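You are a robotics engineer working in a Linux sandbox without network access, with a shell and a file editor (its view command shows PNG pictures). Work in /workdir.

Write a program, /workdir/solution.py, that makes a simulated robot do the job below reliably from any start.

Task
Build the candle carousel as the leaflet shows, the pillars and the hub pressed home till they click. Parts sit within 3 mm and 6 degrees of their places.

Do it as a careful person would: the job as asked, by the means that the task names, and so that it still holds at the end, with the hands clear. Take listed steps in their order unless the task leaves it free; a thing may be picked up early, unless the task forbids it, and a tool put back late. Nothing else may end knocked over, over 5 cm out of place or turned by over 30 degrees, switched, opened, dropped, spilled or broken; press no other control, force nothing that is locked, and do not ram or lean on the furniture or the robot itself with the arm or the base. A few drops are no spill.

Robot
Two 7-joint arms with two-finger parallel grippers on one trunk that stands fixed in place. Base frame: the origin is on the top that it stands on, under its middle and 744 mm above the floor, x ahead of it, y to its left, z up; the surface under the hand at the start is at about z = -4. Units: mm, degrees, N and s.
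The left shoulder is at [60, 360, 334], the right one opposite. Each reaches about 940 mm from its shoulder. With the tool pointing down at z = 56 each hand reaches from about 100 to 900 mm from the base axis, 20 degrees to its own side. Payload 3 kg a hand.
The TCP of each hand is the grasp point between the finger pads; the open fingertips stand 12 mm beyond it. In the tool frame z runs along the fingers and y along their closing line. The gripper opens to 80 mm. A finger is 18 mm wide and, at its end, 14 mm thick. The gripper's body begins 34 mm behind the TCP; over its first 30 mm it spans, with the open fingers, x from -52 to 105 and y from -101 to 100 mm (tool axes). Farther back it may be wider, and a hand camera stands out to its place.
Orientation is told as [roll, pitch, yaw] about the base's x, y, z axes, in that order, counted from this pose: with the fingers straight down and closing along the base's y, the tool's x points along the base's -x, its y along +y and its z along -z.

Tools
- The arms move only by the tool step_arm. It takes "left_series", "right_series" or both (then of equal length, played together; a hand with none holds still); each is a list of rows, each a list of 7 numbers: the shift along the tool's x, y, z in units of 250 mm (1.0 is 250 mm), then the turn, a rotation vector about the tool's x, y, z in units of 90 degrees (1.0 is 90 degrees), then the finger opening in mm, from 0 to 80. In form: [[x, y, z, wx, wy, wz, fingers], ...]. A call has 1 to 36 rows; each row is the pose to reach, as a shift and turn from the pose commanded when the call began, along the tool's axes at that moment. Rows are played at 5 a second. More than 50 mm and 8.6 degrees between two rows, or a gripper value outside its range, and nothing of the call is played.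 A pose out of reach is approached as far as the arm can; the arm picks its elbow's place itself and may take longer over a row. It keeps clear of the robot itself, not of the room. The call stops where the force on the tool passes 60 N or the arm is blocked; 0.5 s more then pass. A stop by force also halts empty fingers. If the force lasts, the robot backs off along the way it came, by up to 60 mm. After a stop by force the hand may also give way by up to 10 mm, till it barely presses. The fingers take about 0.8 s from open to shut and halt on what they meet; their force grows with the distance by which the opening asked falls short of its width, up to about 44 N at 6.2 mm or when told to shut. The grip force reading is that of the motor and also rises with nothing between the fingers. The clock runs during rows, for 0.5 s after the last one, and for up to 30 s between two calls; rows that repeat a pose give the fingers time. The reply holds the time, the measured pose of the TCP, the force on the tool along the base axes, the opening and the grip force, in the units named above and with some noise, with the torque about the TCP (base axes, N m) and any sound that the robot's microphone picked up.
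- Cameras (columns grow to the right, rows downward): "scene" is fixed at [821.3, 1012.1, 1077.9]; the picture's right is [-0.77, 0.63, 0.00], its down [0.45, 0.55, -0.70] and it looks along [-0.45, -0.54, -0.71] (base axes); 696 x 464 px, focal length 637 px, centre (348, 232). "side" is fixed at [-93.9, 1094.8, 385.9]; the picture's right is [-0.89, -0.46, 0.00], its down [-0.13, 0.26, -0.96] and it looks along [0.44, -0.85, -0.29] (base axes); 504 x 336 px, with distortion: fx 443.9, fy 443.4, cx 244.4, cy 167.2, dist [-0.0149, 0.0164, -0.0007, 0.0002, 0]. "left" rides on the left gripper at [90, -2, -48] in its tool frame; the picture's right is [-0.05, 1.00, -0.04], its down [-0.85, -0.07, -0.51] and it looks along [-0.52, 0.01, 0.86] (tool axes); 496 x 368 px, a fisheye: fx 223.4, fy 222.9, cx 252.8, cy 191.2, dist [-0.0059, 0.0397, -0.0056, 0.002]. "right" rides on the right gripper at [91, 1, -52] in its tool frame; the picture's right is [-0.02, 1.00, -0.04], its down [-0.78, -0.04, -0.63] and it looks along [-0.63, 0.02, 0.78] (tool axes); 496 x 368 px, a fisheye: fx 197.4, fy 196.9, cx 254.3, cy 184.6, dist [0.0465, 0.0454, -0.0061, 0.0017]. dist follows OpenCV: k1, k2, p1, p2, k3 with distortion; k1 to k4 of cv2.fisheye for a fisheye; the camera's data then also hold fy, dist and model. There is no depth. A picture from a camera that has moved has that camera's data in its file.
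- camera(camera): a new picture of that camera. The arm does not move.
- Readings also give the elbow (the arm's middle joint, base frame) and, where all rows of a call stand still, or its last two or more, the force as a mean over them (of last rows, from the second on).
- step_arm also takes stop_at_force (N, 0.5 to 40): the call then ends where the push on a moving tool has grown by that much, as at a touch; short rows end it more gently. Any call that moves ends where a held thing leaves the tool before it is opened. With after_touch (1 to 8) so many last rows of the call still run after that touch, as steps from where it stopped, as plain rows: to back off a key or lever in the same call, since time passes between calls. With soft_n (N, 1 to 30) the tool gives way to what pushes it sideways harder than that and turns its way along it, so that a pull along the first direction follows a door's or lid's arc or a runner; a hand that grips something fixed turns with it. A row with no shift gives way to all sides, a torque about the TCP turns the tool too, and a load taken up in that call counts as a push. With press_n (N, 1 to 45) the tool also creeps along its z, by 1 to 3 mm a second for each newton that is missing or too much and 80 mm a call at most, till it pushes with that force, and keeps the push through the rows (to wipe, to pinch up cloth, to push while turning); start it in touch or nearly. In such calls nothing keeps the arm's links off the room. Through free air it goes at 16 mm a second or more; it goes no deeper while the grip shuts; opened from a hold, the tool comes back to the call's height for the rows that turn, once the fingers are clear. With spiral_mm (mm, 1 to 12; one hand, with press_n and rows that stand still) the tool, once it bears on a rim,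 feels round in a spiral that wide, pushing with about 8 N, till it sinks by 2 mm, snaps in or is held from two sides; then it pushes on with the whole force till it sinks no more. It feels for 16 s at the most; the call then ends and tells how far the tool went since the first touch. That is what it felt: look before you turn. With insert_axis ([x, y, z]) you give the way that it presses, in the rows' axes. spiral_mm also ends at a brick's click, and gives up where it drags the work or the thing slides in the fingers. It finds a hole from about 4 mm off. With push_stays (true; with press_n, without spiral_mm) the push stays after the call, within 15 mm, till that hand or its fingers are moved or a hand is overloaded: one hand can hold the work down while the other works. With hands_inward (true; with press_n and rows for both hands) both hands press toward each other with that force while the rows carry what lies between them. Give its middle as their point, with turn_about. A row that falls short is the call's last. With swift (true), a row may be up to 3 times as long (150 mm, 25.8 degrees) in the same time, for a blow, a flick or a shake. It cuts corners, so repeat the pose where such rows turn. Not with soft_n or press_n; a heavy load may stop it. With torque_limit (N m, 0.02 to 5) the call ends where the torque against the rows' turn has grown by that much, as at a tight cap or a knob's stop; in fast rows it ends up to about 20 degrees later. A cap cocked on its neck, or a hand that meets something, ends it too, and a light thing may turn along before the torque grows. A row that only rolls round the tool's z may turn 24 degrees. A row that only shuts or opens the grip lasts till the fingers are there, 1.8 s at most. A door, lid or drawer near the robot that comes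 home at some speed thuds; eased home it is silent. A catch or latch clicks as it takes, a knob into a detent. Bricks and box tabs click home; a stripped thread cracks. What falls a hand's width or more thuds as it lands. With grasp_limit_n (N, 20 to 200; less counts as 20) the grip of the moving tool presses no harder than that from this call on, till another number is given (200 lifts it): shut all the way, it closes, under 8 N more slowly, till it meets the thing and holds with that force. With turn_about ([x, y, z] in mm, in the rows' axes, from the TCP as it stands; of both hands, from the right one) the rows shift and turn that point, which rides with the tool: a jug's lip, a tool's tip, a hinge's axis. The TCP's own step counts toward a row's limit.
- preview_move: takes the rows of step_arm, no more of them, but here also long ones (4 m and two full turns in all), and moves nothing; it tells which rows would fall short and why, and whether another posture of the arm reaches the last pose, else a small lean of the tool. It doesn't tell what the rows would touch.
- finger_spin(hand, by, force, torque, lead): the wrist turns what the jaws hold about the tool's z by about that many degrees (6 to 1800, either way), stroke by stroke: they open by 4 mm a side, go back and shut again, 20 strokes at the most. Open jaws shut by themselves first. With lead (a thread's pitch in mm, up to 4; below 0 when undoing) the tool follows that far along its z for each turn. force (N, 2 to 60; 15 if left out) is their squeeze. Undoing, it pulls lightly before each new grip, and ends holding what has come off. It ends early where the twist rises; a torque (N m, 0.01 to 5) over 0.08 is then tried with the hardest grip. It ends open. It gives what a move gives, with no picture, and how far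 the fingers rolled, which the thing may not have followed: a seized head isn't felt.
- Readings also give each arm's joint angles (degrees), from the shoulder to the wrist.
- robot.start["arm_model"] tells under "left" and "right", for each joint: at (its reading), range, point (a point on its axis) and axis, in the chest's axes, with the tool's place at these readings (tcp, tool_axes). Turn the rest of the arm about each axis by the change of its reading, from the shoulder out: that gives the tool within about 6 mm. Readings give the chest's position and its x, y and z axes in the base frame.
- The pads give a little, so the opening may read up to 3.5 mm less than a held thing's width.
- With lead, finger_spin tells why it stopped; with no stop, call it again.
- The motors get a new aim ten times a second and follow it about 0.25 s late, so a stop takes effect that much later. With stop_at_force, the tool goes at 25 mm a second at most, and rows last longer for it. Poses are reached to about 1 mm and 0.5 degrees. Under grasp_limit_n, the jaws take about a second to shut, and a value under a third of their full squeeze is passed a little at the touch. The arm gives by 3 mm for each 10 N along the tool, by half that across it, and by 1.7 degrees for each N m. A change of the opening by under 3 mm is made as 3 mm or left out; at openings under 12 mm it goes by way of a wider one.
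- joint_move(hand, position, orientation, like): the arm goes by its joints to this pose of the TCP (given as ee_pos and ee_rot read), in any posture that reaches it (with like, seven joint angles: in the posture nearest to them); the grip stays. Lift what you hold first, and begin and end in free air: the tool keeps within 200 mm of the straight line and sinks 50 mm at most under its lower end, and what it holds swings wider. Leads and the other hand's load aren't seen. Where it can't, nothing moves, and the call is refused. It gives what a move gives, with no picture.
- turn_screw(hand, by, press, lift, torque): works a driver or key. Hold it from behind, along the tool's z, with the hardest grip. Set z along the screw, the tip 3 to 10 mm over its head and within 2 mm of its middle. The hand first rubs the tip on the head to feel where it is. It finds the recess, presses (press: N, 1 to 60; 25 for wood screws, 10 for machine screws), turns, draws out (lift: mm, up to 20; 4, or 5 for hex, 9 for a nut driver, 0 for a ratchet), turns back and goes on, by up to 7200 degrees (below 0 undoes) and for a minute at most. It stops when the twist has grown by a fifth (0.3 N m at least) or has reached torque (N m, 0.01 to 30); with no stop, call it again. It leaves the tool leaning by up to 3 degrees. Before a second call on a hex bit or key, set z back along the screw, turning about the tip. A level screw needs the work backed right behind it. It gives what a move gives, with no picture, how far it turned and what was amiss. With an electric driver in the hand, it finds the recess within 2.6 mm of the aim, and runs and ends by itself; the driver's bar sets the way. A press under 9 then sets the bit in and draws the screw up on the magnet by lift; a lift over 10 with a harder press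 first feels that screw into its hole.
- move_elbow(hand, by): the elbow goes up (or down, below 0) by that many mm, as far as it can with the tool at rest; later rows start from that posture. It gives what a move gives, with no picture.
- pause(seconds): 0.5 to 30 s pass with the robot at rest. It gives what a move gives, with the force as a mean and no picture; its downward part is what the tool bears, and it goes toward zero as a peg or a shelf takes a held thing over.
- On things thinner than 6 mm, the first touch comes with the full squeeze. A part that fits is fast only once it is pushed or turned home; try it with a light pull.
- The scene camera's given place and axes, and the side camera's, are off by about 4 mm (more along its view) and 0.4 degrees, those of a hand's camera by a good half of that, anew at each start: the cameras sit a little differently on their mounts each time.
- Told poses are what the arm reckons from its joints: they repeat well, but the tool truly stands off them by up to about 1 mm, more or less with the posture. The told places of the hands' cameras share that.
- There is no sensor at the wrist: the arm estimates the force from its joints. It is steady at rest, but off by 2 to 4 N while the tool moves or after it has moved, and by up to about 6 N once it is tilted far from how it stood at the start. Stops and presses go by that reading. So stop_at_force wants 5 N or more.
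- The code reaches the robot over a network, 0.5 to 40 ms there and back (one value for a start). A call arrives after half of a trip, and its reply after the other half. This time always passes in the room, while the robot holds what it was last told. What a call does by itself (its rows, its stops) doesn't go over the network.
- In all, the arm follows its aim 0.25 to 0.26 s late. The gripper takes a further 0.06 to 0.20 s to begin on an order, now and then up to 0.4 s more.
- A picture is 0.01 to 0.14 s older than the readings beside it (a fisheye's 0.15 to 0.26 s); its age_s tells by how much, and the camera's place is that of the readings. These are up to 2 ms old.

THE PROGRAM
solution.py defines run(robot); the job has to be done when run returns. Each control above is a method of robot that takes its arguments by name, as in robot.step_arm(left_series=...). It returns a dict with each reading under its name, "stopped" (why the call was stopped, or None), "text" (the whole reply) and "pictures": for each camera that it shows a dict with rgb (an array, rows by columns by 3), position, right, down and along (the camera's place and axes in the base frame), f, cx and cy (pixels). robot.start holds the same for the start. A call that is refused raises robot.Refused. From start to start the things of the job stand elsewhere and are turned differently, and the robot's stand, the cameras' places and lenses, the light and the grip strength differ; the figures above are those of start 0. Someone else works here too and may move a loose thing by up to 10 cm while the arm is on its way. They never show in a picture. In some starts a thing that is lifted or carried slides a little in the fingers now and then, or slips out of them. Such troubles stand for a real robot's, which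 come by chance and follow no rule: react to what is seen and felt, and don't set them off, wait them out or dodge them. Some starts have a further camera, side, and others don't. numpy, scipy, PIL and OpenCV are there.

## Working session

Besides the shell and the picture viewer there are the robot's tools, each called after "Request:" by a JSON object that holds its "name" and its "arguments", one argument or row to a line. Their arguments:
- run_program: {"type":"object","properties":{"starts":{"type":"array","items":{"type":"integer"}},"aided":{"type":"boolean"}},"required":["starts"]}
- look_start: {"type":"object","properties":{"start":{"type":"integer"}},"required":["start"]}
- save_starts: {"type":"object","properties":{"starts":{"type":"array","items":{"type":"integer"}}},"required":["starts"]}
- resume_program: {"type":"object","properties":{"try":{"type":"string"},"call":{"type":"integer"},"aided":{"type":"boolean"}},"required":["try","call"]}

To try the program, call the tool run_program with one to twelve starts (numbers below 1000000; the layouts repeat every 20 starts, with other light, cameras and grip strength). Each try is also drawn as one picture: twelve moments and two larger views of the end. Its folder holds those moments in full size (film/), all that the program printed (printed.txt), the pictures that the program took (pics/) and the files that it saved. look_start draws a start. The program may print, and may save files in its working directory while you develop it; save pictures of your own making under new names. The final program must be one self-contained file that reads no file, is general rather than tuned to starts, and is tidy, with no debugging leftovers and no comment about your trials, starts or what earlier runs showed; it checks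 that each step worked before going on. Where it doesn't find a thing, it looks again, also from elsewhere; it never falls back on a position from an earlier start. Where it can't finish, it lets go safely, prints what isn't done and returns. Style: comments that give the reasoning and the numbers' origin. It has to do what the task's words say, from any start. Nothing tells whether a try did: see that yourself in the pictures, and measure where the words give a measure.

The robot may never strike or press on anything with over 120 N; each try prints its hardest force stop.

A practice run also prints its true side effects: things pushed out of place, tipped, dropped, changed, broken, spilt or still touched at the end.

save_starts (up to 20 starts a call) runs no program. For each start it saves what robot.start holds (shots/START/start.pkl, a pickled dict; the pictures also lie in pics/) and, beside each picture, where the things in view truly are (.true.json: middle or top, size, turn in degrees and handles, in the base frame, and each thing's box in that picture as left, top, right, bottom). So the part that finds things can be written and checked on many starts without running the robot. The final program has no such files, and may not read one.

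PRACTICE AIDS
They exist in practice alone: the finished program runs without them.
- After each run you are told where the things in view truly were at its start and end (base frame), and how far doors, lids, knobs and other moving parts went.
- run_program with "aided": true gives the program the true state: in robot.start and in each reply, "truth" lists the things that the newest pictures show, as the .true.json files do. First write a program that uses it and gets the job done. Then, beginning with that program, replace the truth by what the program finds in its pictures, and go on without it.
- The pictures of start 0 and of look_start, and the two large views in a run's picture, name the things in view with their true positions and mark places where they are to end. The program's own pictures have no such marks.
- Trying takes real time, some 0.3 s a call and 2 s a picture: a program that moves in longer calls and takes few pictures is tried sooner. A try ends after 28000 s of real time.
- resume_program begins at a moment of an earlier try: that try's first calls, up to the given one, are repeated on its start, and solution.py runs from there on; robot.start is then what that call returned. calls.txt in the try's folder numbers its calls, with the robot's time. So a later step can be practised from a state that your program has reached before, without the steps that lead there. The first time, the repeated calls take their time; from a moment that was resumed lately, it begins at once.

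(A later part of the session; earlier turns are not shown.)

```bash
cd /workdir && wc -l src/*.py && cat src/a_head.py src/b_geom.py src/c_kin.py
```

```text
   13 src/a_head.py
  102 src/b_geom.py
   68 src/c_kin.py
  161 src/d_solid.py
  109 src/e_parts.py
  358 src/f_vision.py
  235 src/g_world.py
  277 src/h_arm.py
  141 src/i_plan.py
  130 src/j_survey.py
  254 src/k_build.py
 1848 total
"""Builds the candle carousel of the leaflet with two arms and their hand cameras."""
import re
from collections import namedtuple
from functools import cached_property
from itertools import product

import cv2
import numpy as np
from scipy import ndimage
from scipy.spatial import ConvexHull
from scipy.spatial.distance import cdist
from scipy.spatial.transform import Rotation


# ---------------------------------------------------------------------------
# Poses: 4 x 4 matrices, lengths in mm, angles in degrees
# ---------------------------------------------------------------------------
UP = np.array([0.0, 0.0, 1.0])
FINGERS_DOWN = np.diag([-1.0, 1.0, -1.0])  # the tool's axes at roll = pitch = yaw = 0


class Failed(Exception):
    """A step did not work; the text says what was seen or felt."""


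class Changed(Failed):
    """Things are no longer as they were planned with."""


class Slipped(Failed):
    """The part has left the fingers."""


def vec(*values):
    return np.array(values, float)


def norm(v):
    return np.linalg.norm(v, axis=-1)


def unit(v):
    return v / np.maximum(norm(v), 1e-9)[..., None]


def wrap(angle, period=360.0):
    return (angle + period / 2) % period - period / 2


def polar(radius, angle, z=0.0):
    return vec(radius * np.cos(np.radians(angle)), radius * np.sin(np.radians(angle)), z)


def bearing(v):
    return np.degrees(np.arctan2(v[1], v[0]))


def angle_between(a, b):
    return np.degrees(np.arccos(np.clip(unit(a) @ unit(b), -1, 1)))


def turn(rotvec):
    return cv2.Rodrigues(np.radians(np.asarray(rotvec, float)))[0]


def turn_of(matrix):
    return Rotation.from_matrix(matrix).as_rotvec(degrees=True)


def turn_onto(a, b):
    """The smallest rotation that takes direction a to direction b."""
    return turn(unit(np.cross(a, b)) * angle_between(a, b))


def pose(position=(0, 0, 0), axes=None):
    T = np.eye(4)
    T[:3, 3] = position
    if axes is not None:
        T[:3, :3] = axes
    return T


def upright(position, yaw=0.0):
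    return pose(position, turn(UP * yaw))


def inverse(T):
    return pose(-T[:3, :3].T @ T[:3, 3], T[:3, :3].T)


def apply(T, points):
    return np.asarray(points, float) @ T[:3, :3].T + T[:3, 3]


def shifted(T, by):
    return pose(T[:3, 3] + by, T[:3, :3])


def between(A, B, share):
    """The pose that share of the straight way from A to B."""
    rotvec = turn_of(A[:3, :3].T @ B[:3, :3])
    return pose(A[:3, 3] + share * (B[:3, 3] - A[:3, 3]), A[:3, :3] @ turn(share * rotvec))


def lean_of(T):
    return angle_between(T[:3, 2], UP)


def tool_axes(yaw, tilt=0.0):
    """Fingers down, tilted about their closing line (above 0 the camera rises), then yawed.

    At yaw 0 the camera is on the robot's side of the fingers.
    """
    return turn(UP * yaw) @ turn((0, tilt, 0)) @ FINGERS_DOWN


class Chain:
    """An arm's kinematics, from robot.start["arm_model"]; it serves to choose postures."""

    def __init__(self, model, chest):
        self.zero = np.array(model["at"], float)
        self.low, self.high = np.array(model["range"], float).T
        self.points = apply(chest, model["point"])
        self.axes = unit(np.array(model["axis"], float) @ chest[:3, :3].T)
        tool = Rotation.from_matrix(np.array(model["tool_axes"], float).T).as_matrix()
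        self.tool = chest @ pose(model["tcp"], tool)
        self.shoulder = self.points[0]

    def forward(self, joints):
        """The tool's pose, and a point on each joint's axis with that axis."""
        R, t = np.eye(3), np.zeros(3)
        points, axes = np.empty((7, 3)), np.empty((7, 3))
        for i, change in enumerate(joints - self.zero):
            points[i], axes[i] = R @ self.points[i] + t, R @ self.axes[i]
            R = R @ turn(self.axes[i] * change)
            t = points[i] - R @ self.points[i]
        return pose(t, R) @ self.tool, points, axes

    def is_easy(self, joints):
        """Whether every joint has some degrees left; nearer to a limit the robot swings its elbow out."""
        return joints is not None and np.minimum(joints - self.low, self.high - joints).min() > 2.5

    def solve(self, goal, seed, tidying=0):
        """Joints near seed that reach goal, or None.

        For the first tidying steps the spare freedom raises the elbow (third joint to 0) and avoids limits.
        """
        joints = np.array(seed, float)
        for step in range(tidying + 30):
            T, points, axes = self.forward(joints)
            # 300 mm of shift count like one radian of turn.
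            miss = np.r_[(goal[:3, 3] - T[:3, 3]) / 300, cv2.Rodrigues(goal[:3, :3] @ T[:3, :3].T)[0].ravel()]
            if step > tidying and norm(miss) < 0.002:
                return joints
            J = np.vstack([np.cross(axes, T[:3, 3] - points).T / 300, axes.T])
            back = J.T @ np.linalg.inv(J @ J.T + 0.002 * np.eye(6))
            change = np.degrees(back @ miss)
            if step < tidying:
                wish = np.clip(joints, self.low + 20, self.high - 20) - joints
                wish[2] = -0.4 * joints[2]
                change += wish - back @ (J @ wish)
            change *= min(1.0, 25 / max(np.abs(change).max(), 1e-9))
            joints = np.clip(joints + change, self.low + 1, self.high - 1)
        return None

    def postures(self, goal):
        """The distinct elbow-up postures that reach goal, the least twisted forearm first."""
        found = []
        heading = bearing(goal[:3, 3] - 200 * goal[:3, 2] - self.shoulder) * self.axes[0, 2]
        for twist in (0, 100, -100):
            seed = vec(heading, 0, 0, 130, twist, 60, -45)
            # The last joint only rolls the tool, so its seed follows from the roll that is missing.
            T, _, axes = self.forward(seed)
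            x_axis = turn_onto(goal[:3, 2], T[:3, 2]) @ goal[:3, 0]
            seed[6] += np.degrees(np.arctan2(np.cross(T[:3, 0], x_axis) @ axes[6], T[:3, 0] @ x_axis))
            joints = self.solve(goal, seed, tidying=14)
            # With a straight wrist and a twisted forearm the arm can hardly lift the tool.
            if not self.is_easy(joints) or abs(joints[2]) > 20 or (joints[5] < 8 and abs(joints[4]) > 30):
                continue
            if all(norm(joints - other) > 40 for other in found):
                found.append(joints)
        return sorted(found, key=lambda joints: abs(joints[4]))
```

```bash
cd /workdir && cat src/d_solid.py src/e_parts.py
```

```text
# ---------------------------------------------------------------------------
# Shapes: the same solids give outlines to the cameras and clearances to the planner
# ---------------------------------------------------------------------------
# A colour is the point (ln(red / green), ln(blue / green)) of a balanced picture; it hardly moves with
# shading or exposure. A paint is a sector of that plane, which holds some 90% of its pixels:
# (direction, half angle, least and greatest distance from grey).
PAINTS = {
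    "red": (-6, 25, 0.4, 3),
    "wood": (-61, 15, 0.2, 0.55),
    "brass": (-68, 16, 0.4, 3),
    "yellow": (-78, 11, 0.5, 3),
    "orange": (-55, 15, 0.35, 1.1),
    "green": (-138, 13, 0.35, 3),
    "tray": (-172, 14, 0.15, 0.6),
    "brown": (-28, 20, 0.15, 0.55),
    "print": (-40, 35, 0.15, 3),
    "steel": (0, 180, 1e-3, 0.35),
    "white": (0, 180, 1e-3, 0.13),
    "dark": (0, 180, 1e-3, 3),
}
PAINT = {name: index for index, name in enumerate(PAINTS)}
PAINT_TABLE = np.array(list(PAINTS.values()))


def turned(paint, profile, at=(0, 0)):
    """Cone frustums about an upright axis, from (radius, height) pairs that rise."""
    return [("cone", (at[0], at[1], r0, z0, r1, z1, PAINT[paint]))
            for (r0, z0), (r1, z1) in zip(profile, profile[1:]) if z1 > z0]


def rod(paint, radius, z0, z1, at=(0, 0)):
    return turned(paint, [(radius, z0), (radius, z1)], at)


def hull(paint, corners):
    return [("hull", (np.array(corners, float), PAINT[paint]))]


def box(paint, xs, ys, zs, frame=np.eye(4)):
    return hull(paint, apply(frame, [(x, y, z) for x in xs for y in ys for z in zs]))


def spread(a, b, spacing):
    """Points between a and b, the ends left out, and the line's direction at each."""
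    count = max(1, int(round(norm(b - a) / spacing)))
    return a + np.outer((np.arange(count) + 0.5) / count, b - a), np.tile(unit(b - a), (count, 1))


class Shape:
    """A union of painted frustums and convex hulls."""

    def __init__(self, solids, scale=1.0):
        self.cones = np.array([data for kind, data in solids if kind == "cone"], float).reshape(-1, 7)
        self.cones[:, :6] *= scale
        self.hulls, self.edges = [], []
        self.core = [spot for cone in self.cones for spot in self._core(*cone)]  # (point, paint) well inside
        for corners, paint in (data for kind, data in solids if kind == "hull"):
            mesh = ConvexHull(corners * scale)
            self.core += [(0.4 * mesh.points.mean(0) + 0.6 * corner, paint) for corner in mesh.points[::3]]
            self.hulls.append((np.unique(mesh.equations.round(5), axis=0), paint))
            for face, others in enumerate(mesh.neighbors):
                for k, other in enumerate(others):
                    if face < other and mesh.equations[face, :3] @ mesh.equations[other, :3] < 0.999:
                        self.edges.append(mesh.points[np.delete(mesh.simplices[face], k)])
        self.rims = np.unique(np.vstack([self.cones[:, :4], self.cones[:, [0, 1, 4, 5]]]), axis=0)
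        self.skin = self._skin()
        self.middle = (self.skin.min(0) + self.skin.max(0)) / 2
        self.radius = norm(self.skin - self.middle).max() + 3

    @staticmethod
    def _core(x, y, r0, z0, r1, z1, paint):
        if r1 > 20 or z1 - z0 < 0.5:
            return [(vec(x, y, 0) + polar(r1 - 5, angle, z1), int(paint)) for angle in range(0, 360, 60)]
        return [(point, int(paint)) for point in spread(vec(x, y, z0), vec(x, y, z1), 15)[0]]

    @staticmethod
    def _ring(x, y, radius, z, spacing):
        count = 2 * max(3, int(np.pi * radius / spacing))
        angle = np.arange(count) * 2 * np.pi / count
        c, s = np.cos(angle), np.sin(angle)
        return np.c_[x + radius * c, y + radius * s, z + 0 * c], np.c_[-s, c, 0 * c]

    def _skin(self):
        """Points about 6 mm apart on the edges and the round walls."""
        points = [np.vstack([a, b, spread(a, b, 6)[0]]) for a, b in self.edges]
        for x, y, r0, z0, r1, z1, _ in self.cones:
            for share in np.linspace(0, 1, 2 + int((z1 - z0) / 6)):
                points.append(self._ring(x, y, r0 + share * (r1 - r0), z0 + share * (z1 - z0), 6)[0])
        points = np.vstack(points)
        return points[np.unique(np.round(points / 2.5), axis=0, return_index=True)[1]]

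    @cached_property
    def rests(self):
        """The directions, at least 20 degrees apart, that point down when the shape has come to rest on a floor."""
        mesh, found = ConvexHull(self.skin), []
        planes = mesh.equations
        heights = -(planes[:, :3] @ self.skin.mean(0) + planes[:, 3])
        # It rests where a small turn to any side would raise its middle.
        for k in np.argsort(heights):
            if heights[k] <= heights[planes[:, :3] @ planes[k, :3] > 0.94].min():
                foot = self.skin.mean(0) + (heights[k] - 0.3) * planes[k, :3]
                if (planes[:, :3] @ foot + planes[:, 3]).max() < 0 and all(planes[k, :3] @ down < 0.94 for down in found):
                    found.append(planes[k, :3])
        return found

    def creases(self, eye, spacing):
        """Points and tangents of all lines that may be an outline as seen from eye."""
        lines = [spread(a, b, spacing) for a, b in self.edges]
        lines += [self._ring(*rim, spacing) for rim in self.rims]
        for x, y, r0, z0, r1, z1, _ in self.cones:
            away = eye - vec(x, y, 0)
            cosine = (r0 + (r1 - r0) * (eye[2] - z0) / (z1 - z0)) / max(norm(away[:2]), 1e-6)
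            if abs(cosine) < 1 and z1 - z0 > 1:
                for side in (-1, 1):
                    angle = bearing(away) + side * np.degrees(np.arccos(cosine))
                    a, b = vec(x, y, 0) + polar(r0, angle, z0), vec(x, y, 0) + polar(r1, angle, z1)
                    shortening = norm(np.cross(unit(b - a), unit(a - eye)))
                    lines.append(spread(a, b, spacing / max(shortening, 0.1)))
        return np.vstack([line[0] for line in lines]), np.vstack([line[1] for line in lines])

    def cast(self, eye, rays):
        """How far each ray from eye goes till it meets the shape (inf if never), and the paint there."""
        depths, paints = [], []
        with np.errstate(all="ignore"):
            if len(self.cones):
                x, y, r0, z0, r1, z1, paint = self.cones.T[:, :, None]
                slope = (r1 - r0) / (z1 - z0)
                ox, oy, radius = eye[0] - x, eye[1] - y, r0 + slope * (eye[2] - z0)
                dx, dy, dz = rays.T
                a = dx * dx + dy * dy - (slope * dz) ** 2
                b = ox * dx + oy * dy - radius * slope * dz
                c = ox * ox + oy * oy - radius * radius
                ends = (z0 - eye[2]) / dz, (z1 - eye[2]) / dz
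                enter, leave = np.maximum(np.minimum(*ends), 0), np.maximum(*ends)
                depth = np.where(((a * enter + 2 * b) * enter + c <= 0) & (leave > 0), enter, np.inf)
                for sign in (-1, 1):
                    wall = (-b + sign * np.sqrt(b * b - a * c)) / a
                    depth = np.where((wall > enter) & (wall < leave) & (wall < depth), wall, depth)
                depths += list(depth)
                paints += list(paint[:, 0])
            for planes, paint in self.hulls:
                facing = planes[:, :3] @ rays.T
                reach = -(planes[:, :3] @ eye + planes[:, 3])[:, None] / facing
                enter = np.where(facing < 0, reach, 0).max(0)
                leave = np.where(facing >= 0, reach, np.inf).min(0)
                depths.append(np.where(enter < leave, enter, np.inf))
                paints.append(paint)
        depths = np.array(depths)
        return depths.min(0), np.array(paints, int)[depths.argmin(0)]

    def distance(self, points):
        """A lower bound of the points' distances from the shape; below 0 inside."""
        best = np.full(len(points), np.inf)
        for planes, _ in self.hulls:
            best = np.minimum(best, (planes[:, :3] @ points.T + planes[:, 3:]).max(0))
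        for x, y, r0, z0, r1, z1, _ in self.cones:
            radial = np.hypot(points[:, 0] - x, points[:, 1] - y) - max(r0, r1)
            best = np.minimum(best, np.maximum(radial, np.maximum(z0 - points[:, 2], points[:, 2] - z1)))
        return best



# The parts, measured in close pictures and brought to a base of 200 mm. Each has its origin in the
# middle of its foot. One factor, found from the base at each start, scales them all.
PILLAR_RING, CANDLE_RING, PEG_RING, VANE_RING = 74.0, 80.0, 35.0, 20.0
SPOTS = {"toadstool": ("red", 30), "bell": ("yellow", 150), "tree": ("green", 270)}
SHEET = pose((0, 0, 8), turn((0, 32.5, 0)))  # the leaflet leans back


def base_solids():
    solids = turned("wood", [(100, 14.8), (100, 17), (94.4, 22.5)]) + rod("brass", 8.8, 22.5, 46)
    for k in range(3):
        cup = polar(CANDLE_RING, 30 + 120 * k)
        solids += rod("red", 11.3, 22.5, 40, polar(PILLAR_RING, 90 + 120 * k))
        solids += rod("brass", 15.3, 22.5, 23.5, cup) + rod("brass", 10.4, 22.5, 38, cup)
    return solids


def disc_solids():
    solids = rod("white", 52, 0, 6.8) + rod("red", 8.6, 6.8, 34.5)
    for paint, angle in SPOTS.values():
        at = polar(PEG_RING, angle)
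        solids += rod(paint, 12.1, 6.8, 7, at) + rod("brass", 2.5, 6.8, 16.5, at)
    return solids


def crown_solids():
    solids = rod("red", 13.9, 0, 21)
    for angle in (90, 210, 330):
        solids += rod("red", 11.2, 0, 9, polar(PILLAR_RING, angle))
        solids += box("red", (0, PILLAR_RING), (-7.3, 7.3), (0.2, 8.7), upright((0, 0, 0), angle))
    return solids


def hub_solids():
    solids = rod("brass", 8.6, 0, 16) + turned("wood", [(24.7, 16), (29.1, 20.7), (29.1, 39.2)])
    for angle in range(0, 360, 60):
        solids += box("dark", (-4.6, 4.6), (-4.6, 4.6), (39.2, 39.3), upright(polar(VANE_RING, angle), angle))
    return solids


def vane_solids():
    """The blade points along x and is pitched about it."""
    blade = [(x, side * y, z) for x, y in ((32, 9.2), (86.2, 19.7), (90.7, 18), (93.8, 13.5))
             for side in (-1, 1) for z in (-1, 1)]
    return (box("wood", (-4, 4), (-4, 4), (0, 17.5)) + box("wood", (-5, 34.8), (-6, 6), (17.5, 31))
            + hull("orange", apply(pose((0, 0, 24.6), turn((30.4, 0, 0))), blade)))


def leaflet_solids():
    """An A3 sheet on its stand, with its boldest drawings as ellipses."""
    solids = box("white", (0, 5), (-207, 207), (0, 297), SHEET)
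    angles = np.radians(np.arange(0, 360, 45))
    for y, z, wide, high in ((152, 211, 47, 28), (-119, 44, 35, 35), (29, 23, 23, 14), (-146, 136, 13, 12)):
        solids += hull("print", apply(SHEET, [(x, y + wide * np.cos(a), z + high * np.sin(a))
                                              for a in angles for x in (-0.1, 0)]))
    return solids


FOOT = rod("wood", 11, 0, 14)
SOLIDS = {
    "leaflet": leaflet_solids(),
    "base": base_solids(),
    "spindle": turned("steel", [(1.3, 0), (3, 2.5), (3, 202), (2.2, 202), (2.2, 213), (0.8, 215)])
    + rod("brass", 7, 26.8, 30),
    "disc": disc_solids(),
    "bell": FOOT + turned("yellow", [(14.1, 13.5), (10.2, 25), (9.4, 34), (8.4, 38.5), (5, 45), (2.8, 45), (2.8, 50)]),
    "toadstool": FOOT + turned("white", [(7.4, 14), (6, 31)]) + turned("red", [(7, 31), (14, 33), (13.3, 39.7)])
    + turned("white", [(13.3, 39.7), (12, 42.2)]) + turned("red", [(12, 42.2), (6.7, 48)]),
    "tree": FOOT + turned("green", [(13.9, 13.7), (7, 29), (11.4, 29), (5.7, 44.5), (7.9, 44.5), (1.3, 62)]),
    "candle": turned("red", [(5.9, 0), (6.9, 1.5), (7, 66), (3.7, 72.2)]),
    "pillar": turned("wood", [(4.8, 0), (4.8, 16), (8.9, 16), (9, 26.6), (7.1, 32.5), (8.9, 37.6), (7.7, 45.7),
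                              (8.6, 94.4), (7.5, 151), (8.9, 154.6), (8.9, 166.4)]) + rod("brass", 2.8, 166.4, 178),
    "crown": crown_solids(),
    "hub": hub_solids(),
    "vane": vane_solids(),
}


def finger_shape(opening):
    """The fingers and the gripper's body as its camera sees them."""
    solids = hull("white", [(sx * x, sy * 103, z) for sx in (-1, 1) for sy in (-1, 1)
                            for x, z in ((16, -34), (21, -45), (22, -100))])
    for side in (-1, 1):
        def section(x, ys, z):
            return [(sx * x, side * (opening / 2 + y), z) for sx in (-1, 1) for y in ys]
        for paint, ys in (("dark", (0, 9.45)), ("white", (9.45, 14.5))):
            solids += hull(paint, section(8.65, ys, -5.85) + section(8.65, ys, 9) + section(6.65, ys, 11))
        solids += hull("white", section(8.65, (9.45, 14.5), -5.85) + section(10.5, (18, 26), -25))
        solids += hull("white", section(10.5, (8, 26), -24) + section(10.5, (8, 26), -36))
    return Shape(solids)


def hand_shape(opening, lens):
    """All that rides on the tool, for clearances; lens is the camera's place in the tool's frame."""
    solids = hull("white", [(sx * x, sy * y, z) for sx in (-1, 1) for sy in (-1, 1)
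                            for x, y, z in ((16, 102, -34), (21, 104, -45), (23, 104, -92), (20, 95, -102))])
    for side in (-1, 1):
        def section(x, ys, z):
            return [(sx * x, side * (opening / 2 + y), z) for sx in (-1, 1) for y in ys]
        solids += hull("white", section(9, (0, 14.5), -6) + section(9, (0, 14.5), 10) + section(7, (0, 14.5), 12))
        solids += hull("white", section(9, (6, 14.5), -6) + section(10.5, (6, 26), -25) + section(10.5, (6, 26), -34))
    solids += box("dark", (-52, -20), (-20, 20), (-90, -45))  # a box on the gripper's back
    solids += hull("dark", [lens + (x, y, z) for x, z in ((-16, -5), (4, 8), (25, -16), (5, -32)) for y in (-14, 14)])
    solids += hull("dark", [end + (0, y, z) for end in (vec(25, 0, -94), lens + (-6, 0, -19))
                            for y in (-6, 6) for z in (-6, 6)])  # the camera's stalk
    solids += rod("white", 33, -112, -90) + rod("white", 46, -190, -112)  # flange and wrist
    solids += box("dark", (40, 88), (-18, 18), (-150, -116), upright((0, 0, 0), -135))  # the wrist's handle
    return Shape(solids)
```

```bash
cd /workdir && cat src/g_world.py
```

```text
# ---------------------------------------------------------------------------
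# What is known of the table: every thing's pose, found in pictures
# ---------------------------------------------------------------------------
TRAY_FLOOR = 4.8  # above the table
RIM_TOP, RACK_TOP = 16.0, 27.0  # trays and racks aren't sought; only the fingers go lower than these
RACKED = ("spindle", "candle", "pillar", "vane")  # they stand in the holes of racks
RACK = Shape(rod("brown", 12, 0, RACK_TOP))  # what hides their feet
TALLEST = 240.0  # the spindle in its bearing; the leaflet is higher only far back
# How many there are of each. They are sought in this order: the bold ones explain their colours first.
COUNTS = {"base": 1, "disc": 1, "crown": 1, "hub": 1, "vane": 6, "pillar": 3, "tree": 1, "candle": 3,
          "toadstool": 1, "bell": 1, "spindle": 1, "leaflet": 1}
# After this turn about its axis a thing looks the same. The others are round.
PERIODS = {"base": 120, "crown": 120, "hub": 60, "disc": 360, "vane": 360, "leaflet": 360}
TABLE = vec(360, 0, 0), (280, 780)  # middle and half sides of what the arms can reach
SEEN = 0.55  # things that are there agree with their outline by 0.7 or more, look-alikes by under 0.5


class Thing:
    """It lies loose (no parent), is held (an arm) or is mounted on another thing."""

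    def __init__(self, kind, shape, T):
        self.kind, self.shape = kind, shape
        self.parent, self.local, self.seat = None, T, None
        self.lost = False  # it has left the pose that is kept here
        self.staged = False  # it has been put down once to be gripped anew
        self.doubts = 0  # how often it was taken for gone and found in its place

    @property
    def pose(self):
        return self.local if self.parent is None else self.parent.pose @ self.local

    @pose.setter
    def pose(self, T):
        self.local = T if self.parent is None else inverse(self.parent.pose) @ T

    @property
    def middle(self):
        return apply(self.pose, self.shape.middle)

    def attach(self, parent, seat=None):
        T = self.pose
        self.parent, self.seat = parent, seat
        self.pose = T

    @property
    def is_lost(self):
        return self.lost or (isinstance(self.parent, Thing) and self.parent.is_lost)

    @property
    def skin(self):
        return apply(self.pose, self.shape.skin)


def nearest(views, point, count=3):
    shown = [view for view in views if view.shows(view.pixels(point))]
    return sorted(shown, key=lambda view: norm(view.eye - point))[:count]


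class World:
    def __init__(self):
        self.things = []
        self.table = -4.0  # as the task says; the base then tells it better
        self.surveyed = False
        self.resize(0.96)

    @property
    def floor(self):
        """Up to this height there may be things that aren't known."""
        tops = [thing.skin[:, 2].max() for thing in self.things if thing.is_lost]
        return max([self.table + (TRAY_FLOOR if self.surveyed else TALLEST), *tops])

    def resize(self, scale):
        self.scale = scale
        self.shapes = {kind: Shape(solids, 1 if kind == "leaflet" else scale) for kind, solids in SOLIDS.items()}
        for thing in self.things:
            thing.shape = self.shapes[thing.kind]

    def all(self, kind):
        return [thing for thing in self.things if thing.kind == kind]

    def the(self, kind):
        if not self.all(kind):
            raise Failed(f"the {kind} was not found")
        return self.all(kind)[0]

    def resting(self, without=()):
        """The things whose places are known and that no hand holds."""
        return [thing for thing in self.things if thing not in without and not thing.is_lost
                and (thing.parent is None or isinstance(thing.parent, Thing))]

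    def solids(self, without=()):
        return [(thing.shape, thing.pose) for thing in self.resting(without)]

    def obstacles(self, without=()):
        """Balls (x, y, z, radius) that cover the things."""
        balls = [np.zeros((0, 4))]
        steadied = any(crown.seat for crown in self.all("crown"))
        for thing in self.resting(without):
            points, radius = thing.shape.skin, 0
            if thing.kind == "leaflet":
                points, radius = apply(SHEET, grid([0], range(-207, 208, 18), range(0, 300, 17))), 8
            elif thing.kind == "spindle" and thing.seat and not steadied:
                radius = 0.015 * points[:, 2]  # it wobbles in its bearing
            balls.append(np.c_[apply(thing.pose, points), np.zeros(len(points)) + radius])
        return np.vstack(balls)

    def stances(self, kind):
        """The poses, over the origin, in which this kind of thing is laid out."""
        foot = {"base": 0, "leaflet": 0, "crown": 11, "vane": 13.2}.get(kind, TRAY_FLOOR)  # on rests, in a rack
        lean = {"spindle": 2.5, "vane": 2}.get(kind, 0)  # the play in their holes
        if kind == "leaflet":
            yaws = range(-24, 25, 4)
        elif kind in PERIODS:
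            yaws = range(0, PERIODS[kind], 10 if kind in ("disc", "hub") else 6)
        else:
            yaws = range(0, 360, 30) if lean else [0]
        return [pose(UP * (self.table + foot), turn(UP * yaw) @ turn((0, lean, 0))) for yaw in yaws]

    def tumbles(self, kind):
        """The poses, over the origin, in which it may lie after a fall: on the table, on a rack or across its edge."""
        shape, poses = self.shapes[kind], []
        rests = shape.rests if kind in ("vane", "crown") else {round(3 * down[2]): down for down in shape.rests}.values()
        for down, (slope, ground) in product(rests, ((0, 3), (0, 14), (0, RACK_TOP), (-1, 3), (1, 3), (-2, 3), (2, 3))):
            axes = turn_onto(down + 1e-6, -UP)
            length = axes[:, 0 if kind == "vane" else 2]
            axes = turn(unit(np.cross(length + 1e-3, UP)) * slope * min(550 / shape.radius, 15)) @ axes
            height = self.table + ground - (shape.skin @ axes[2]).min()
            poses += [pose(UP * height, turn(UP * yaw) @ axes) @ pose(-shape.middle) for yaw in range(0, 360, 6)]
            poses[-60:] = [shifted(T, UP * (axes[2] @ shape.middle)) for T in poses[-60:]]
        return poses

    def is_fallen(self, kind, T):
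        return kind not in ("base", "leaflet") and (lean_of(T) > 7 or abs(T[2, 3] - self.stances(kind)[0][2, 3]) > 7)

    def sight_loose(self, kind, views, guess, without=(), reach=5.0):
        shape = self.shapes[kind]
        middle = apply(guess, shape.middle)
        lean = 3 if kind in ("spindle", "vane") else 0.5
        doubt, others = (6, 6, 2, lean, lean, 10 * (kind in PERIODS)), self.solids(without)
        if kind == "crown" or self.is_fallen(kind, guess):  # the crown often lies askew on its rests
            doubt, reach = (6, 6, 6, 8, 8, 10), 1.6 * reach
        elif kind in RACKED:
            others.append((RACK, pose((*guess[:2, 3], self.table))))
        elif kind == "leaflet":
            doubt, reach = (15, 15, 3, 1, 1, 6), 3 * reach
        elif kind == "base":
            doubt = (6, 6, 3, 0, 0, 10)
        views = nearest(views, middle, 6 if kind == "leaflet" else 3)
        return Sighting([(shape, np.eye(4))], views, guess, doubt, others, pose(middle), reach=reach)

    def is_free(self, shape, T, without=()):
        """Whether a shape can be at T without reaching into a known thing."""
        for other, place in self.solids(without):
            if norm(apply(place, other.middle) - apply(T, shape.middle)) < other.radius + shape.radius:
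                for a, b, into in ((shape, other, inverse(place) @ T), (other, shape, inverse(T) @ place)):
                    if b.distance(apply(into, [point for point, _ in a.core])).min() < -1:
                        return False
        return True

    def search(self, kind, views, centre, span, count=1, fallen=False):
        """Up to count sightings, near centre, of things of this kind that aren't known yet."""
        shape, found, tried = self.shapes[kind], [], 0
        for guess in likely_places(shape, views, self.tumbles(kind) if fallen else self.stances(kind), centre, span):
            if not self.is_free(shape, guess):
                continue
            if fallen:
                middle = apply(guess, shape.middle)
                guess = hunt(shape, nearest(views, middle), guess, (4, 4, 4, 6, 6, 6), pose(middle), self.solids())
            seen = self.sight_loose(kind, views, guess)
            if 0.3 < seen.agreement < 0.8:
                seen = self.sight_loose(kind, views, seen.pose)
            if kind == "disc" and seen.agreement > 0.3:  # only the colours of its spots tell these turns apart
                seen = max((self.sight_loose(kind, views, seen.pose @ upright((0, 0, 0), yaw))
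                            for yaw in (0, 120, 240)), key=lambda seen: seen.agreement)
            if seen.agreement > SEEN and self.is_free(shape, seen.pose):
                found.append(seen)
            found.sort(key=lambda seen: -seen.agreement)
            middles = [apply(seen.pose, shape.middle) for seen in found]
            found = [seen for k, seen in enumerate(found)
                     if all(norm(middles[k] - better) > (30 if kind == "vane" else 12) for better in middles[:k])]
            tried += 1
            if tried > 20 + count or sum(seen.agreement > 0.75 for seen in found) >= count:
                break
        return found[:count]

    def add_missing(self, views, kinds=COUNTS):
        """Seeks all over the table what hasn't been found yet; tells whether all is known then."""
        for kind in kinds:
            missing = COUNTS[kind] - len(self.all(kind))
            if missing:
                # The leaflet stands behind the base.
                area = (self.the("base").middle + (330, 0, 0), 260) if kind == "leaflet" else TABLE
                self.things += [Thing(kind, self.shapes[kind], seen.pose)
                                for seen in self.search(kind, views, *area, missing)]
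        return all(len(self.all(kind)) == COUNTS[kind] for kind in kinds)

    def is_gone(self, thing, view):
        """Whether the view shows plainly that a thing is no longer where it was."""
        if norm(thing.middle - view.eye) > 420 or thing.doubts > 1:
            return False
        line = Outline(view, thing.shape, thing.pose, self.solids([thing]) + view.load)
        if len(line.points) < max(15, 0.4 * line.whole):
            return False
        scores, count = line.scores(moved_copies(thing.pose, grid(range(-4, 5), range(-4, 5), [0])), count=50)
        return scores.max() < 0.3 * count

    def sight_mounted(self, thing, views):
        """The base, or a part on it, together with the parts that are fixed to that one."""
        fixed = [other for other in self.things if other.parent is thing
                 and (thing.kind in ("disc", "hub") or other.kind == "pillar")]
        members = [(thing.shape, np.eye(4))] + [(other.shape, other.local) for other in fixed]
        others = self.solids([thing, *fixed])
        if thing.kind == "base":
            return Sighting(members, views, thing.pose, (6, 6, 0.1, 0, 0, 5), others, reach=5)
        if thing.kind == "spindle":  # it leans in its bearing
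            return max((Sighting(members, views, guess, (1, 1, 0.5, 2, 2, 0), others, reach=9)
                        for guess in (thing.pose, thing.seat.pose)), key=lambda seen: seen.agreement)
        # The play in its seat is small, so each fit starts from the seat's middle.
        guess = pose(thing.seat.pose[:3, 3], thing.pose[:3, :3])
        doubt = (1.5, 1.5, 1, 2, 2, 6 * (thing.kind in PERIODS))
        seen = Sighting(members, views, guess, doubt, others, reach=5)
        if thing.kind in ("disc", "hub") and seen.agreement < 0.8:  # they spin freely, so every turn is tried
            def score(yaw):
                T = guess @ upright((0, 0, 0), yaw)
                found = [Outline(view, shape, T, others + view.load, 5, offset).scores(T[None], 4)
                         for shape, offset in members]
                return sum(score[0] for score, _ in found) / (3 + sum(count for _, count in found)) - abs(yaw) / 2000
            view = max(views, key=lambda view: sum(len(line.points) for line in seen.lines if line.view is view))
            spun = Sighting(members, views, guess @ upright((0, 0, 0), max(range(-180, 180, 6), key=score)),
                            doubt, others, reach=5)
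            if spun.agreement > seen.agreement + 0.05:
                return spun
        return seen
```

```bash
cd /workdir && cat src/h_arm.py
```

```text
# ---------------------------------------------------------------------------
# An arm: its readings, its clearance from things, and moves that keep that clearance
# ---------------------------------------------------------------------------
CAMERA_POST = np.array([(20, 0, 40, 65), (-20, 0, 200, 45), (-60, 0, 360, 45)], float)  # between the shoulders
BERTH = 50  # the robot lets its arms come no closer to each other
WRIST_BERTH = 270  # nor a wrist to the other shoulder
TRAVEL_GAP = 22  # kept from everything on the way, where the path is known less well than at its ends


class Arm:
    def __init__(self, robot, name, world):
        self.robot, self.name, self.world = robot, name, world
        self.side = 1 if name == "left" else -1
        self.other = None
        self.rest = pose((240, 690 * self.side, 470), tool_axes(60 * self.side))  # out of the other arm's way
        start = robot.start
        chest = pose(start["chest position"], np.array(start["chest axes"], float).T)
        self.chain = Chain(start["arm_model"][name], chest)
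        self.read(start)
        self.opening, self.heard = 80.0, set()
        self.camera = Camera(start["pictures"][name], self.pose)
        self._hands = {}

    def read(self, reply):
        axes = Rotation.from_euler("xyz", reply[self.name + "_ee_rot"], degrees=True).as_matrix()
        self.pose = pose(reply[self.name + "_ee_pos"], axes @ FINGERS_DOWN)
        self.joints = vec(*reply[self.name + "_joint angles"])
        self.force = vec(*reply[self.name + "_wrist_force"])
        self.width = reply[self.name + "_gripper_width"]

    def call(self, control, **arguments):
        try:
            reply = getattr(self.robot, control)(**arguments)
        except self.robot.Refused as refusal:
            raise Failed(f"{control} was refused: {refusal}") from None
        self.read(reply)
        self.other.read(reply)
        self.heard |= set(re.findall("[a-z]+", str(reply.get("heard", ""))))
        thing = self.held
        # The thinnest part, the spindle, reads 3.5 mm or more.
        if thing and self.width < 2:
            thing.attach(None)
            thing.pose, thing.lost = upright((*thing.middle[:2], self.world.table + TRAY_FLOOR)), True
            raise Slipped(f"the {thing.kind} left the fingers")
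        return reply

    @property
    def held(self):
        return next((thing for thing in self.world.things if thing.parent is self), None)

    def look(self):
        self.call("pause", seconds=0.5)  # a picture is up to 0.26 s older than its readings
        view = View(self.camera, self.robot.camera(camera=self.name)["pictures"][self.name], self.width)
        view.load = [(self.held.shape, self.held.pose)] if self.held else []
        return view

    def line(self, path, speed=150.0, dwell=0, **options):
        """Moves straight to a pose, or through a list of them, at speed (mm/s), then stands for dwell rows."""
        stops = [np.eye(4), *(inverse(self.pose) @ np.reshape(path, (-1, 4, 4)))]
        rows = []
        for A, B in zip(stops, stops[1:]):
            count = max(5 * norm((B - A)[:3, 3]) / speed, norm(turn_of(A[:3, :3].T @ B[:3, :3])) / 8)
            count = int(np.clip(np.ceil(count), 1, (36 - dwell) // (len(stops) - 1)))
            poses = [between(A, B, (k + 1) / count) for k in range(count)]
            rows += [np.r_[T[:3, 3] / 250, turn_of(T[:3, :3]) / 90, self.opening].tolist() for T in poses]
        return self.call("step_arm", **{self.name + "_series": rows + rows[-1:] * dwell}, **options)

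    def move(self, path, speed=150.0):
        """A move through free air."""
        self.expect_arrival(self.line(path, speed), np.reshape(path, (-1, 4, 4))[-1])

    def expect_arrival(self, reply, goal):
        if reply["stopped"] or norm((goal - self.pose)[:3, 3]) > 6:
            self.call("pause", seconds=1)  # emptied fingers need this long to show it
            raise Failed(f"the {self.name} arm stopped: {reply['stopped'] or 'out of reach'}")

    def feel(self, goal, speed=25.0):
        """A slow straight move that ends at a touch; tells by how many mm it fell short.

        The force reading is off by up to 4 N in motion, so a touch counts only if it comes again in its place.
        """
        for _ in range(4):
            before = self.pose
            if not self.line(goal, speed, stop_at_force=7)["stopped"] or norm((self.pose - before)[:3, 3]) < 1.5:
                break
        return norm((goal - self.pose)[:3, 3])

    def settle(self, goal, carried=np.eye(4)):
        """Brings a frame that rides on the tool to goal, mending what the joints' friction leaves over."""
        self.move(goal @ inverse(carried), 100)
        for _ in range(3):
            miss = goal[:3, 3] - (self.pose @ carried)[:3, 3]
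            if norm(miss[:2]) < 0.25 and abs(miss[2]) < 0.6:
                break
            self.move(shifted(self.pose, miss))

    def grip(self, opening):
        opening = float(np.clip(opening, 0, 80))
        if opening != self.opening:
            self.opening = opening
            self.line(self.pose, dwell=1)

    def hand(self, opening):
        key = round(opening), *self.camera.mount[:3, 3].round()
        if key not in self._hands:
            self._hands[key] = hand_shape(key[0], vec(*key[1:]))
        return self._hands[key]

    def links(self, joints):
        """Balls that cover the forearm and the wrist."""
        tool, points, axes = self.chain.forward(joints)
        elbow, wrist, cheek = points[3], points[4], points[4] - 75 * axes[5]
        balls = [(*elbow, 85), (*wrist, 75), (*cheek, 62), (*apply(tool, (0, 0, -215)), 62)]
        return np.array(balls + [(*(elbow + share * (cheek - elbow)), 70) for share in (0.25, 0.5, 0.75)])

    def fixtures(self, without=()):
        """Balls that cover the things, the post and the shoulders."""
        columns = [(*arm.chain.shoulder[:2], z, radius + berth) for arm, berth in ((self, 0), (self.other, BERTH))
                   for z, radius in ((30, 85), (110, 75), (190, 75), (arm.chain.shoulder[2], 100))]
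        return np.vstack([self.world.obstacles(without), CAMERA_POST, columns])

    def surroundings(self):
        """Balls that cover all that this arm must keep off: the fixtures and the other arm."""
        hand = apply(self.other.pose, self.other.hand(80).skin[::6])
        other = np.vstack([self.other.links(self.other.joints), np.c_[hand, np.zeros(len(hand))]])
        return np.vstack([self.fixtures(), other + (0, 0, 0, BERTH)])

    def gap(self, shape, T, balls):
        """How far a shape at T stays from the balls, up to 30 mm."""
        near = balls[norm(balls[:, :3] - apply(T, shape.middle)) - balls[:, 3] < shape.radius + 30]
        centres, big = apply(inverse(T), near[:, :3]), near[:, 3] > 30
        distance = shape.distance(centres)
        if big.any():  # that bound is too low so far from the shape
            distance[big] = cdist(centres[big], shape.skin).min(1)
        return (distance - near[:, 3]).min(initial=30)

    def link_gap(self, joints, balls):
        links = self.links(joints)
        gaps = (cdist(links[:, :3], balls[:, :3]) - balls[:, 3]).min(1)
        return min((np.minimum(gaps, links[:, 2] - self.world.table) - links[:, 3]).min(),
                   norm(links[1, :3] - self.other.chain.shoulder) - WRIST_BERTH)

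    def room(self, tool, balls):
        """How far the hand and what it holds stay from the balls and above what isn't known."""
        riders = [(self.hand(self.width), tool)] + ([(self.held.shape, tool @ self.held.local)] if self.held else [])
        return min(min(self.gap(shape, T, balls), apply(T, shape.skin)[:, 2].min() - self.world.floor)
                   for shape, T in riders)

    def is_clear(self, joints, balls):
        return self.room(self.chain.forward(joints)[0], balls) > TRAVEL_GAP and self.link_gap(joints, balls) > 5

    def can_step(self, goal):
        """Whether a short straight move to goal is free and within reach."""
        joints, balls = self.chain.solve(goal, self.joints), self.surroundings()
        return (self.chain.is_easy(joints) and self.link_gap(joints, balls) > 5
                and all(self.room(between(self.pose, goal, share), balls) > 8 for share in (0.25, 0.5, 0.75, 1)))

    def ways_up(self, joints, balls):
        """Yields the ways from this posture up into clear air, as (tool poses, last posture).

        Close to a shoulder they bend away from it: it bulges, and the elbow can't fold all the way.
        """
        path = [self.chain.forward(joints)[0]]
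        outward = unit(min(((path[0][:3, 3] - arm.chain.shoulder) * (1, 1, 0) for arm in (self, self.other)), key=norm))
        room = self.room(path[0], balls)
        for _ in range(10):
            if self.is_clear(joints, balls):
                yield path, joints
            for out, needed in ((0, room - 4), (15, room), (35, room)):
                T = shifted(path[-1], 40 * UP + out * outward)
                higher = self.chain.solve(T, joints)
                if (self.chain.is_easy(higher) and self.link_gap(higher, balls) > min(0, self.link_gap(joints, balls))
                        and all(self.room(between(path[-1], T, share), balls) > min(8, needed)
                                for share in ((0.33, 0.67, 1) if out else (1,)))):
                    break
            else:
                return
            path, joints = [*path, T], higher

    def route(self, start, posture):
        """The lowest way between postures: (path up, postures before and after crossing over, path down), or None."""
        balls = self.surroundings()
        pairs = product(self.ways_up(start, balls), self.ways_up(posture, balls))
        for (up, first), (down, last) in sorted(pairs, key=lambda pair: np.hypot(len(pair[0][0]), len(pair[1][0]))):
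            shares = np.linspace(0, 1, 3 + int(np.abs((last - first) * (2, 2, 2, 2, 1, 1, 0.5)).max() / 4))
            if all(self.is_clear(first + share * (last - first), balls) for share in [*shares[3::4], *shares]):
                return up[1:], first, last, down[-2::-1]
        return None

    def climb(self):
        """Where no way up is left in this posture, the robot may find one with its elbow; tells whether it rose."""
        balls, start = self.surroundings(), self.pose
        for _ in range(8):
            higher = shifted(self.pose, 40 * UP)
            if any(self.ways_up(self.joints, balls)) or self.room(higher, balls) < min(3, self.room(start, balls) - 4):
                break
            self.move(higher, 100)
        return self.pose[2, 3] > start[2, 3] + 10

    def travel(self, posture, route=None):
        """Rises as far as needed, crosses over by the joints and comes down to the posture."""
        route = route or self.route(self.joints, posture) or (self.climb() and self.route(self.joints, posture))
        if not route:
            # A detour with the hand high up and far out, where it has room to turn.
            via = (self.joints + posture) / 2
            via[1:6] = -10, 0, 100, 0, 90
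            first, route = self.route(self.joints, via), self.route(via, posture)
            if not (first and route):
                raise Failed(f"the {self.name} arm has no free way")
            self.travel(via, first)
        up, first, last, down = route
        if up:
            self.move(up, 210)
            if np.abs(self.joints - first).max() > 25:  # the robot has put its elbow elsewhere
                return self.travel(posture)
        # Short legs keep the robot's own path close to the one that was checked.
        first = self.joints
        legs = 1 + int(np.abs((last - first) * (1, 1, 1, 1, 1, 1, 0.5)).max() / 80)
        for leg in range(1, legs + 1):
            joints = first + (last - first) * leg / legs
            T = self.chain.forward(joints)[0]
            angles = Rotation.from_matrix(T[:3, :3] @ FINGERS_DOWN).as_euler("xyz", degrees=True)
            self.expect_free(self.call("joint_move", hand=self.name, position=T[:3, 3].tolist(),
                                       orientation=angles.tolist(), like=joints.tolist()))
        if down:
            self.move(down)

    @property
    def is_parked(self):
        return norm(self.rest[:3, 3] - self.pose[:3, 3]) < 30

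    def park(self):
        if not self.is_parked:
            self.travel(self.chain.postures(self.rest)[0])

    def viewpoint(self, eye, yaw, tilt):
        """The tool's pose that brings the camera to eye."""
        axes = tool_axes(yaw, tilt)
        return pose(eye - axes @ self.camera.mount[:3, 3], axes)

    def look_from(self, choices):
        """A view from the first of these tool poses that can be reached, else None."""
        balls = self.surroundings()
        for goal in choices:
            for posture in self.chain.postures(goal)[:1] if self.room(goal, balls) > TRAVEL_GAP else []:
                route = self.is_clear(posture, balls) and self.route(self.joints, posture)
                if route:
                    self.travel(posture, route)
                    return self.look()
        return None

    def look_past(self, distance):
        """Views from both sides of where the hand stands, past what it holds."""
        here, views = self.pose, []
        ahead = bearing(here[:3, 1]) - 90
        for side in (-1, 1):
            choices = (shifted(here, polar(distance, ahead + side * angle, up)) for up in (0, 15) for angle in (60, 90, 30))
            aside = next(filter(self.can_step, choices), None)
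            if aside is not None:
                self.move(aside)
                views.append(self.look())
                self.move(here)
        return views

    def look_around(self, point, distance=260.0, sides=(-50, 50)):
        """Views of a point from above, one from each side (degrees off the line from the shoulder)."""
        heading, views = bearing(point - self.chain.shoulder), []
        for side in sides:
            # Along this ray of the tool's frame the camera looks well past the fingers.
            ray = unit(vec(-0.4, 0, 1))
            choices = (self.viewpoint(point - far * (tool_axes(heading + yaw, tilt) @ ray), heading + yaw, tilt)
                       for far in distance + vec(0, 70, 150, 250)
                       for yaw, tilt in ((side, 0), (1.7 * side, 0), (side, 15), (side / 2, 40)))
            views.append(self.look_from(choices))
        return [view for view in views if view]
```

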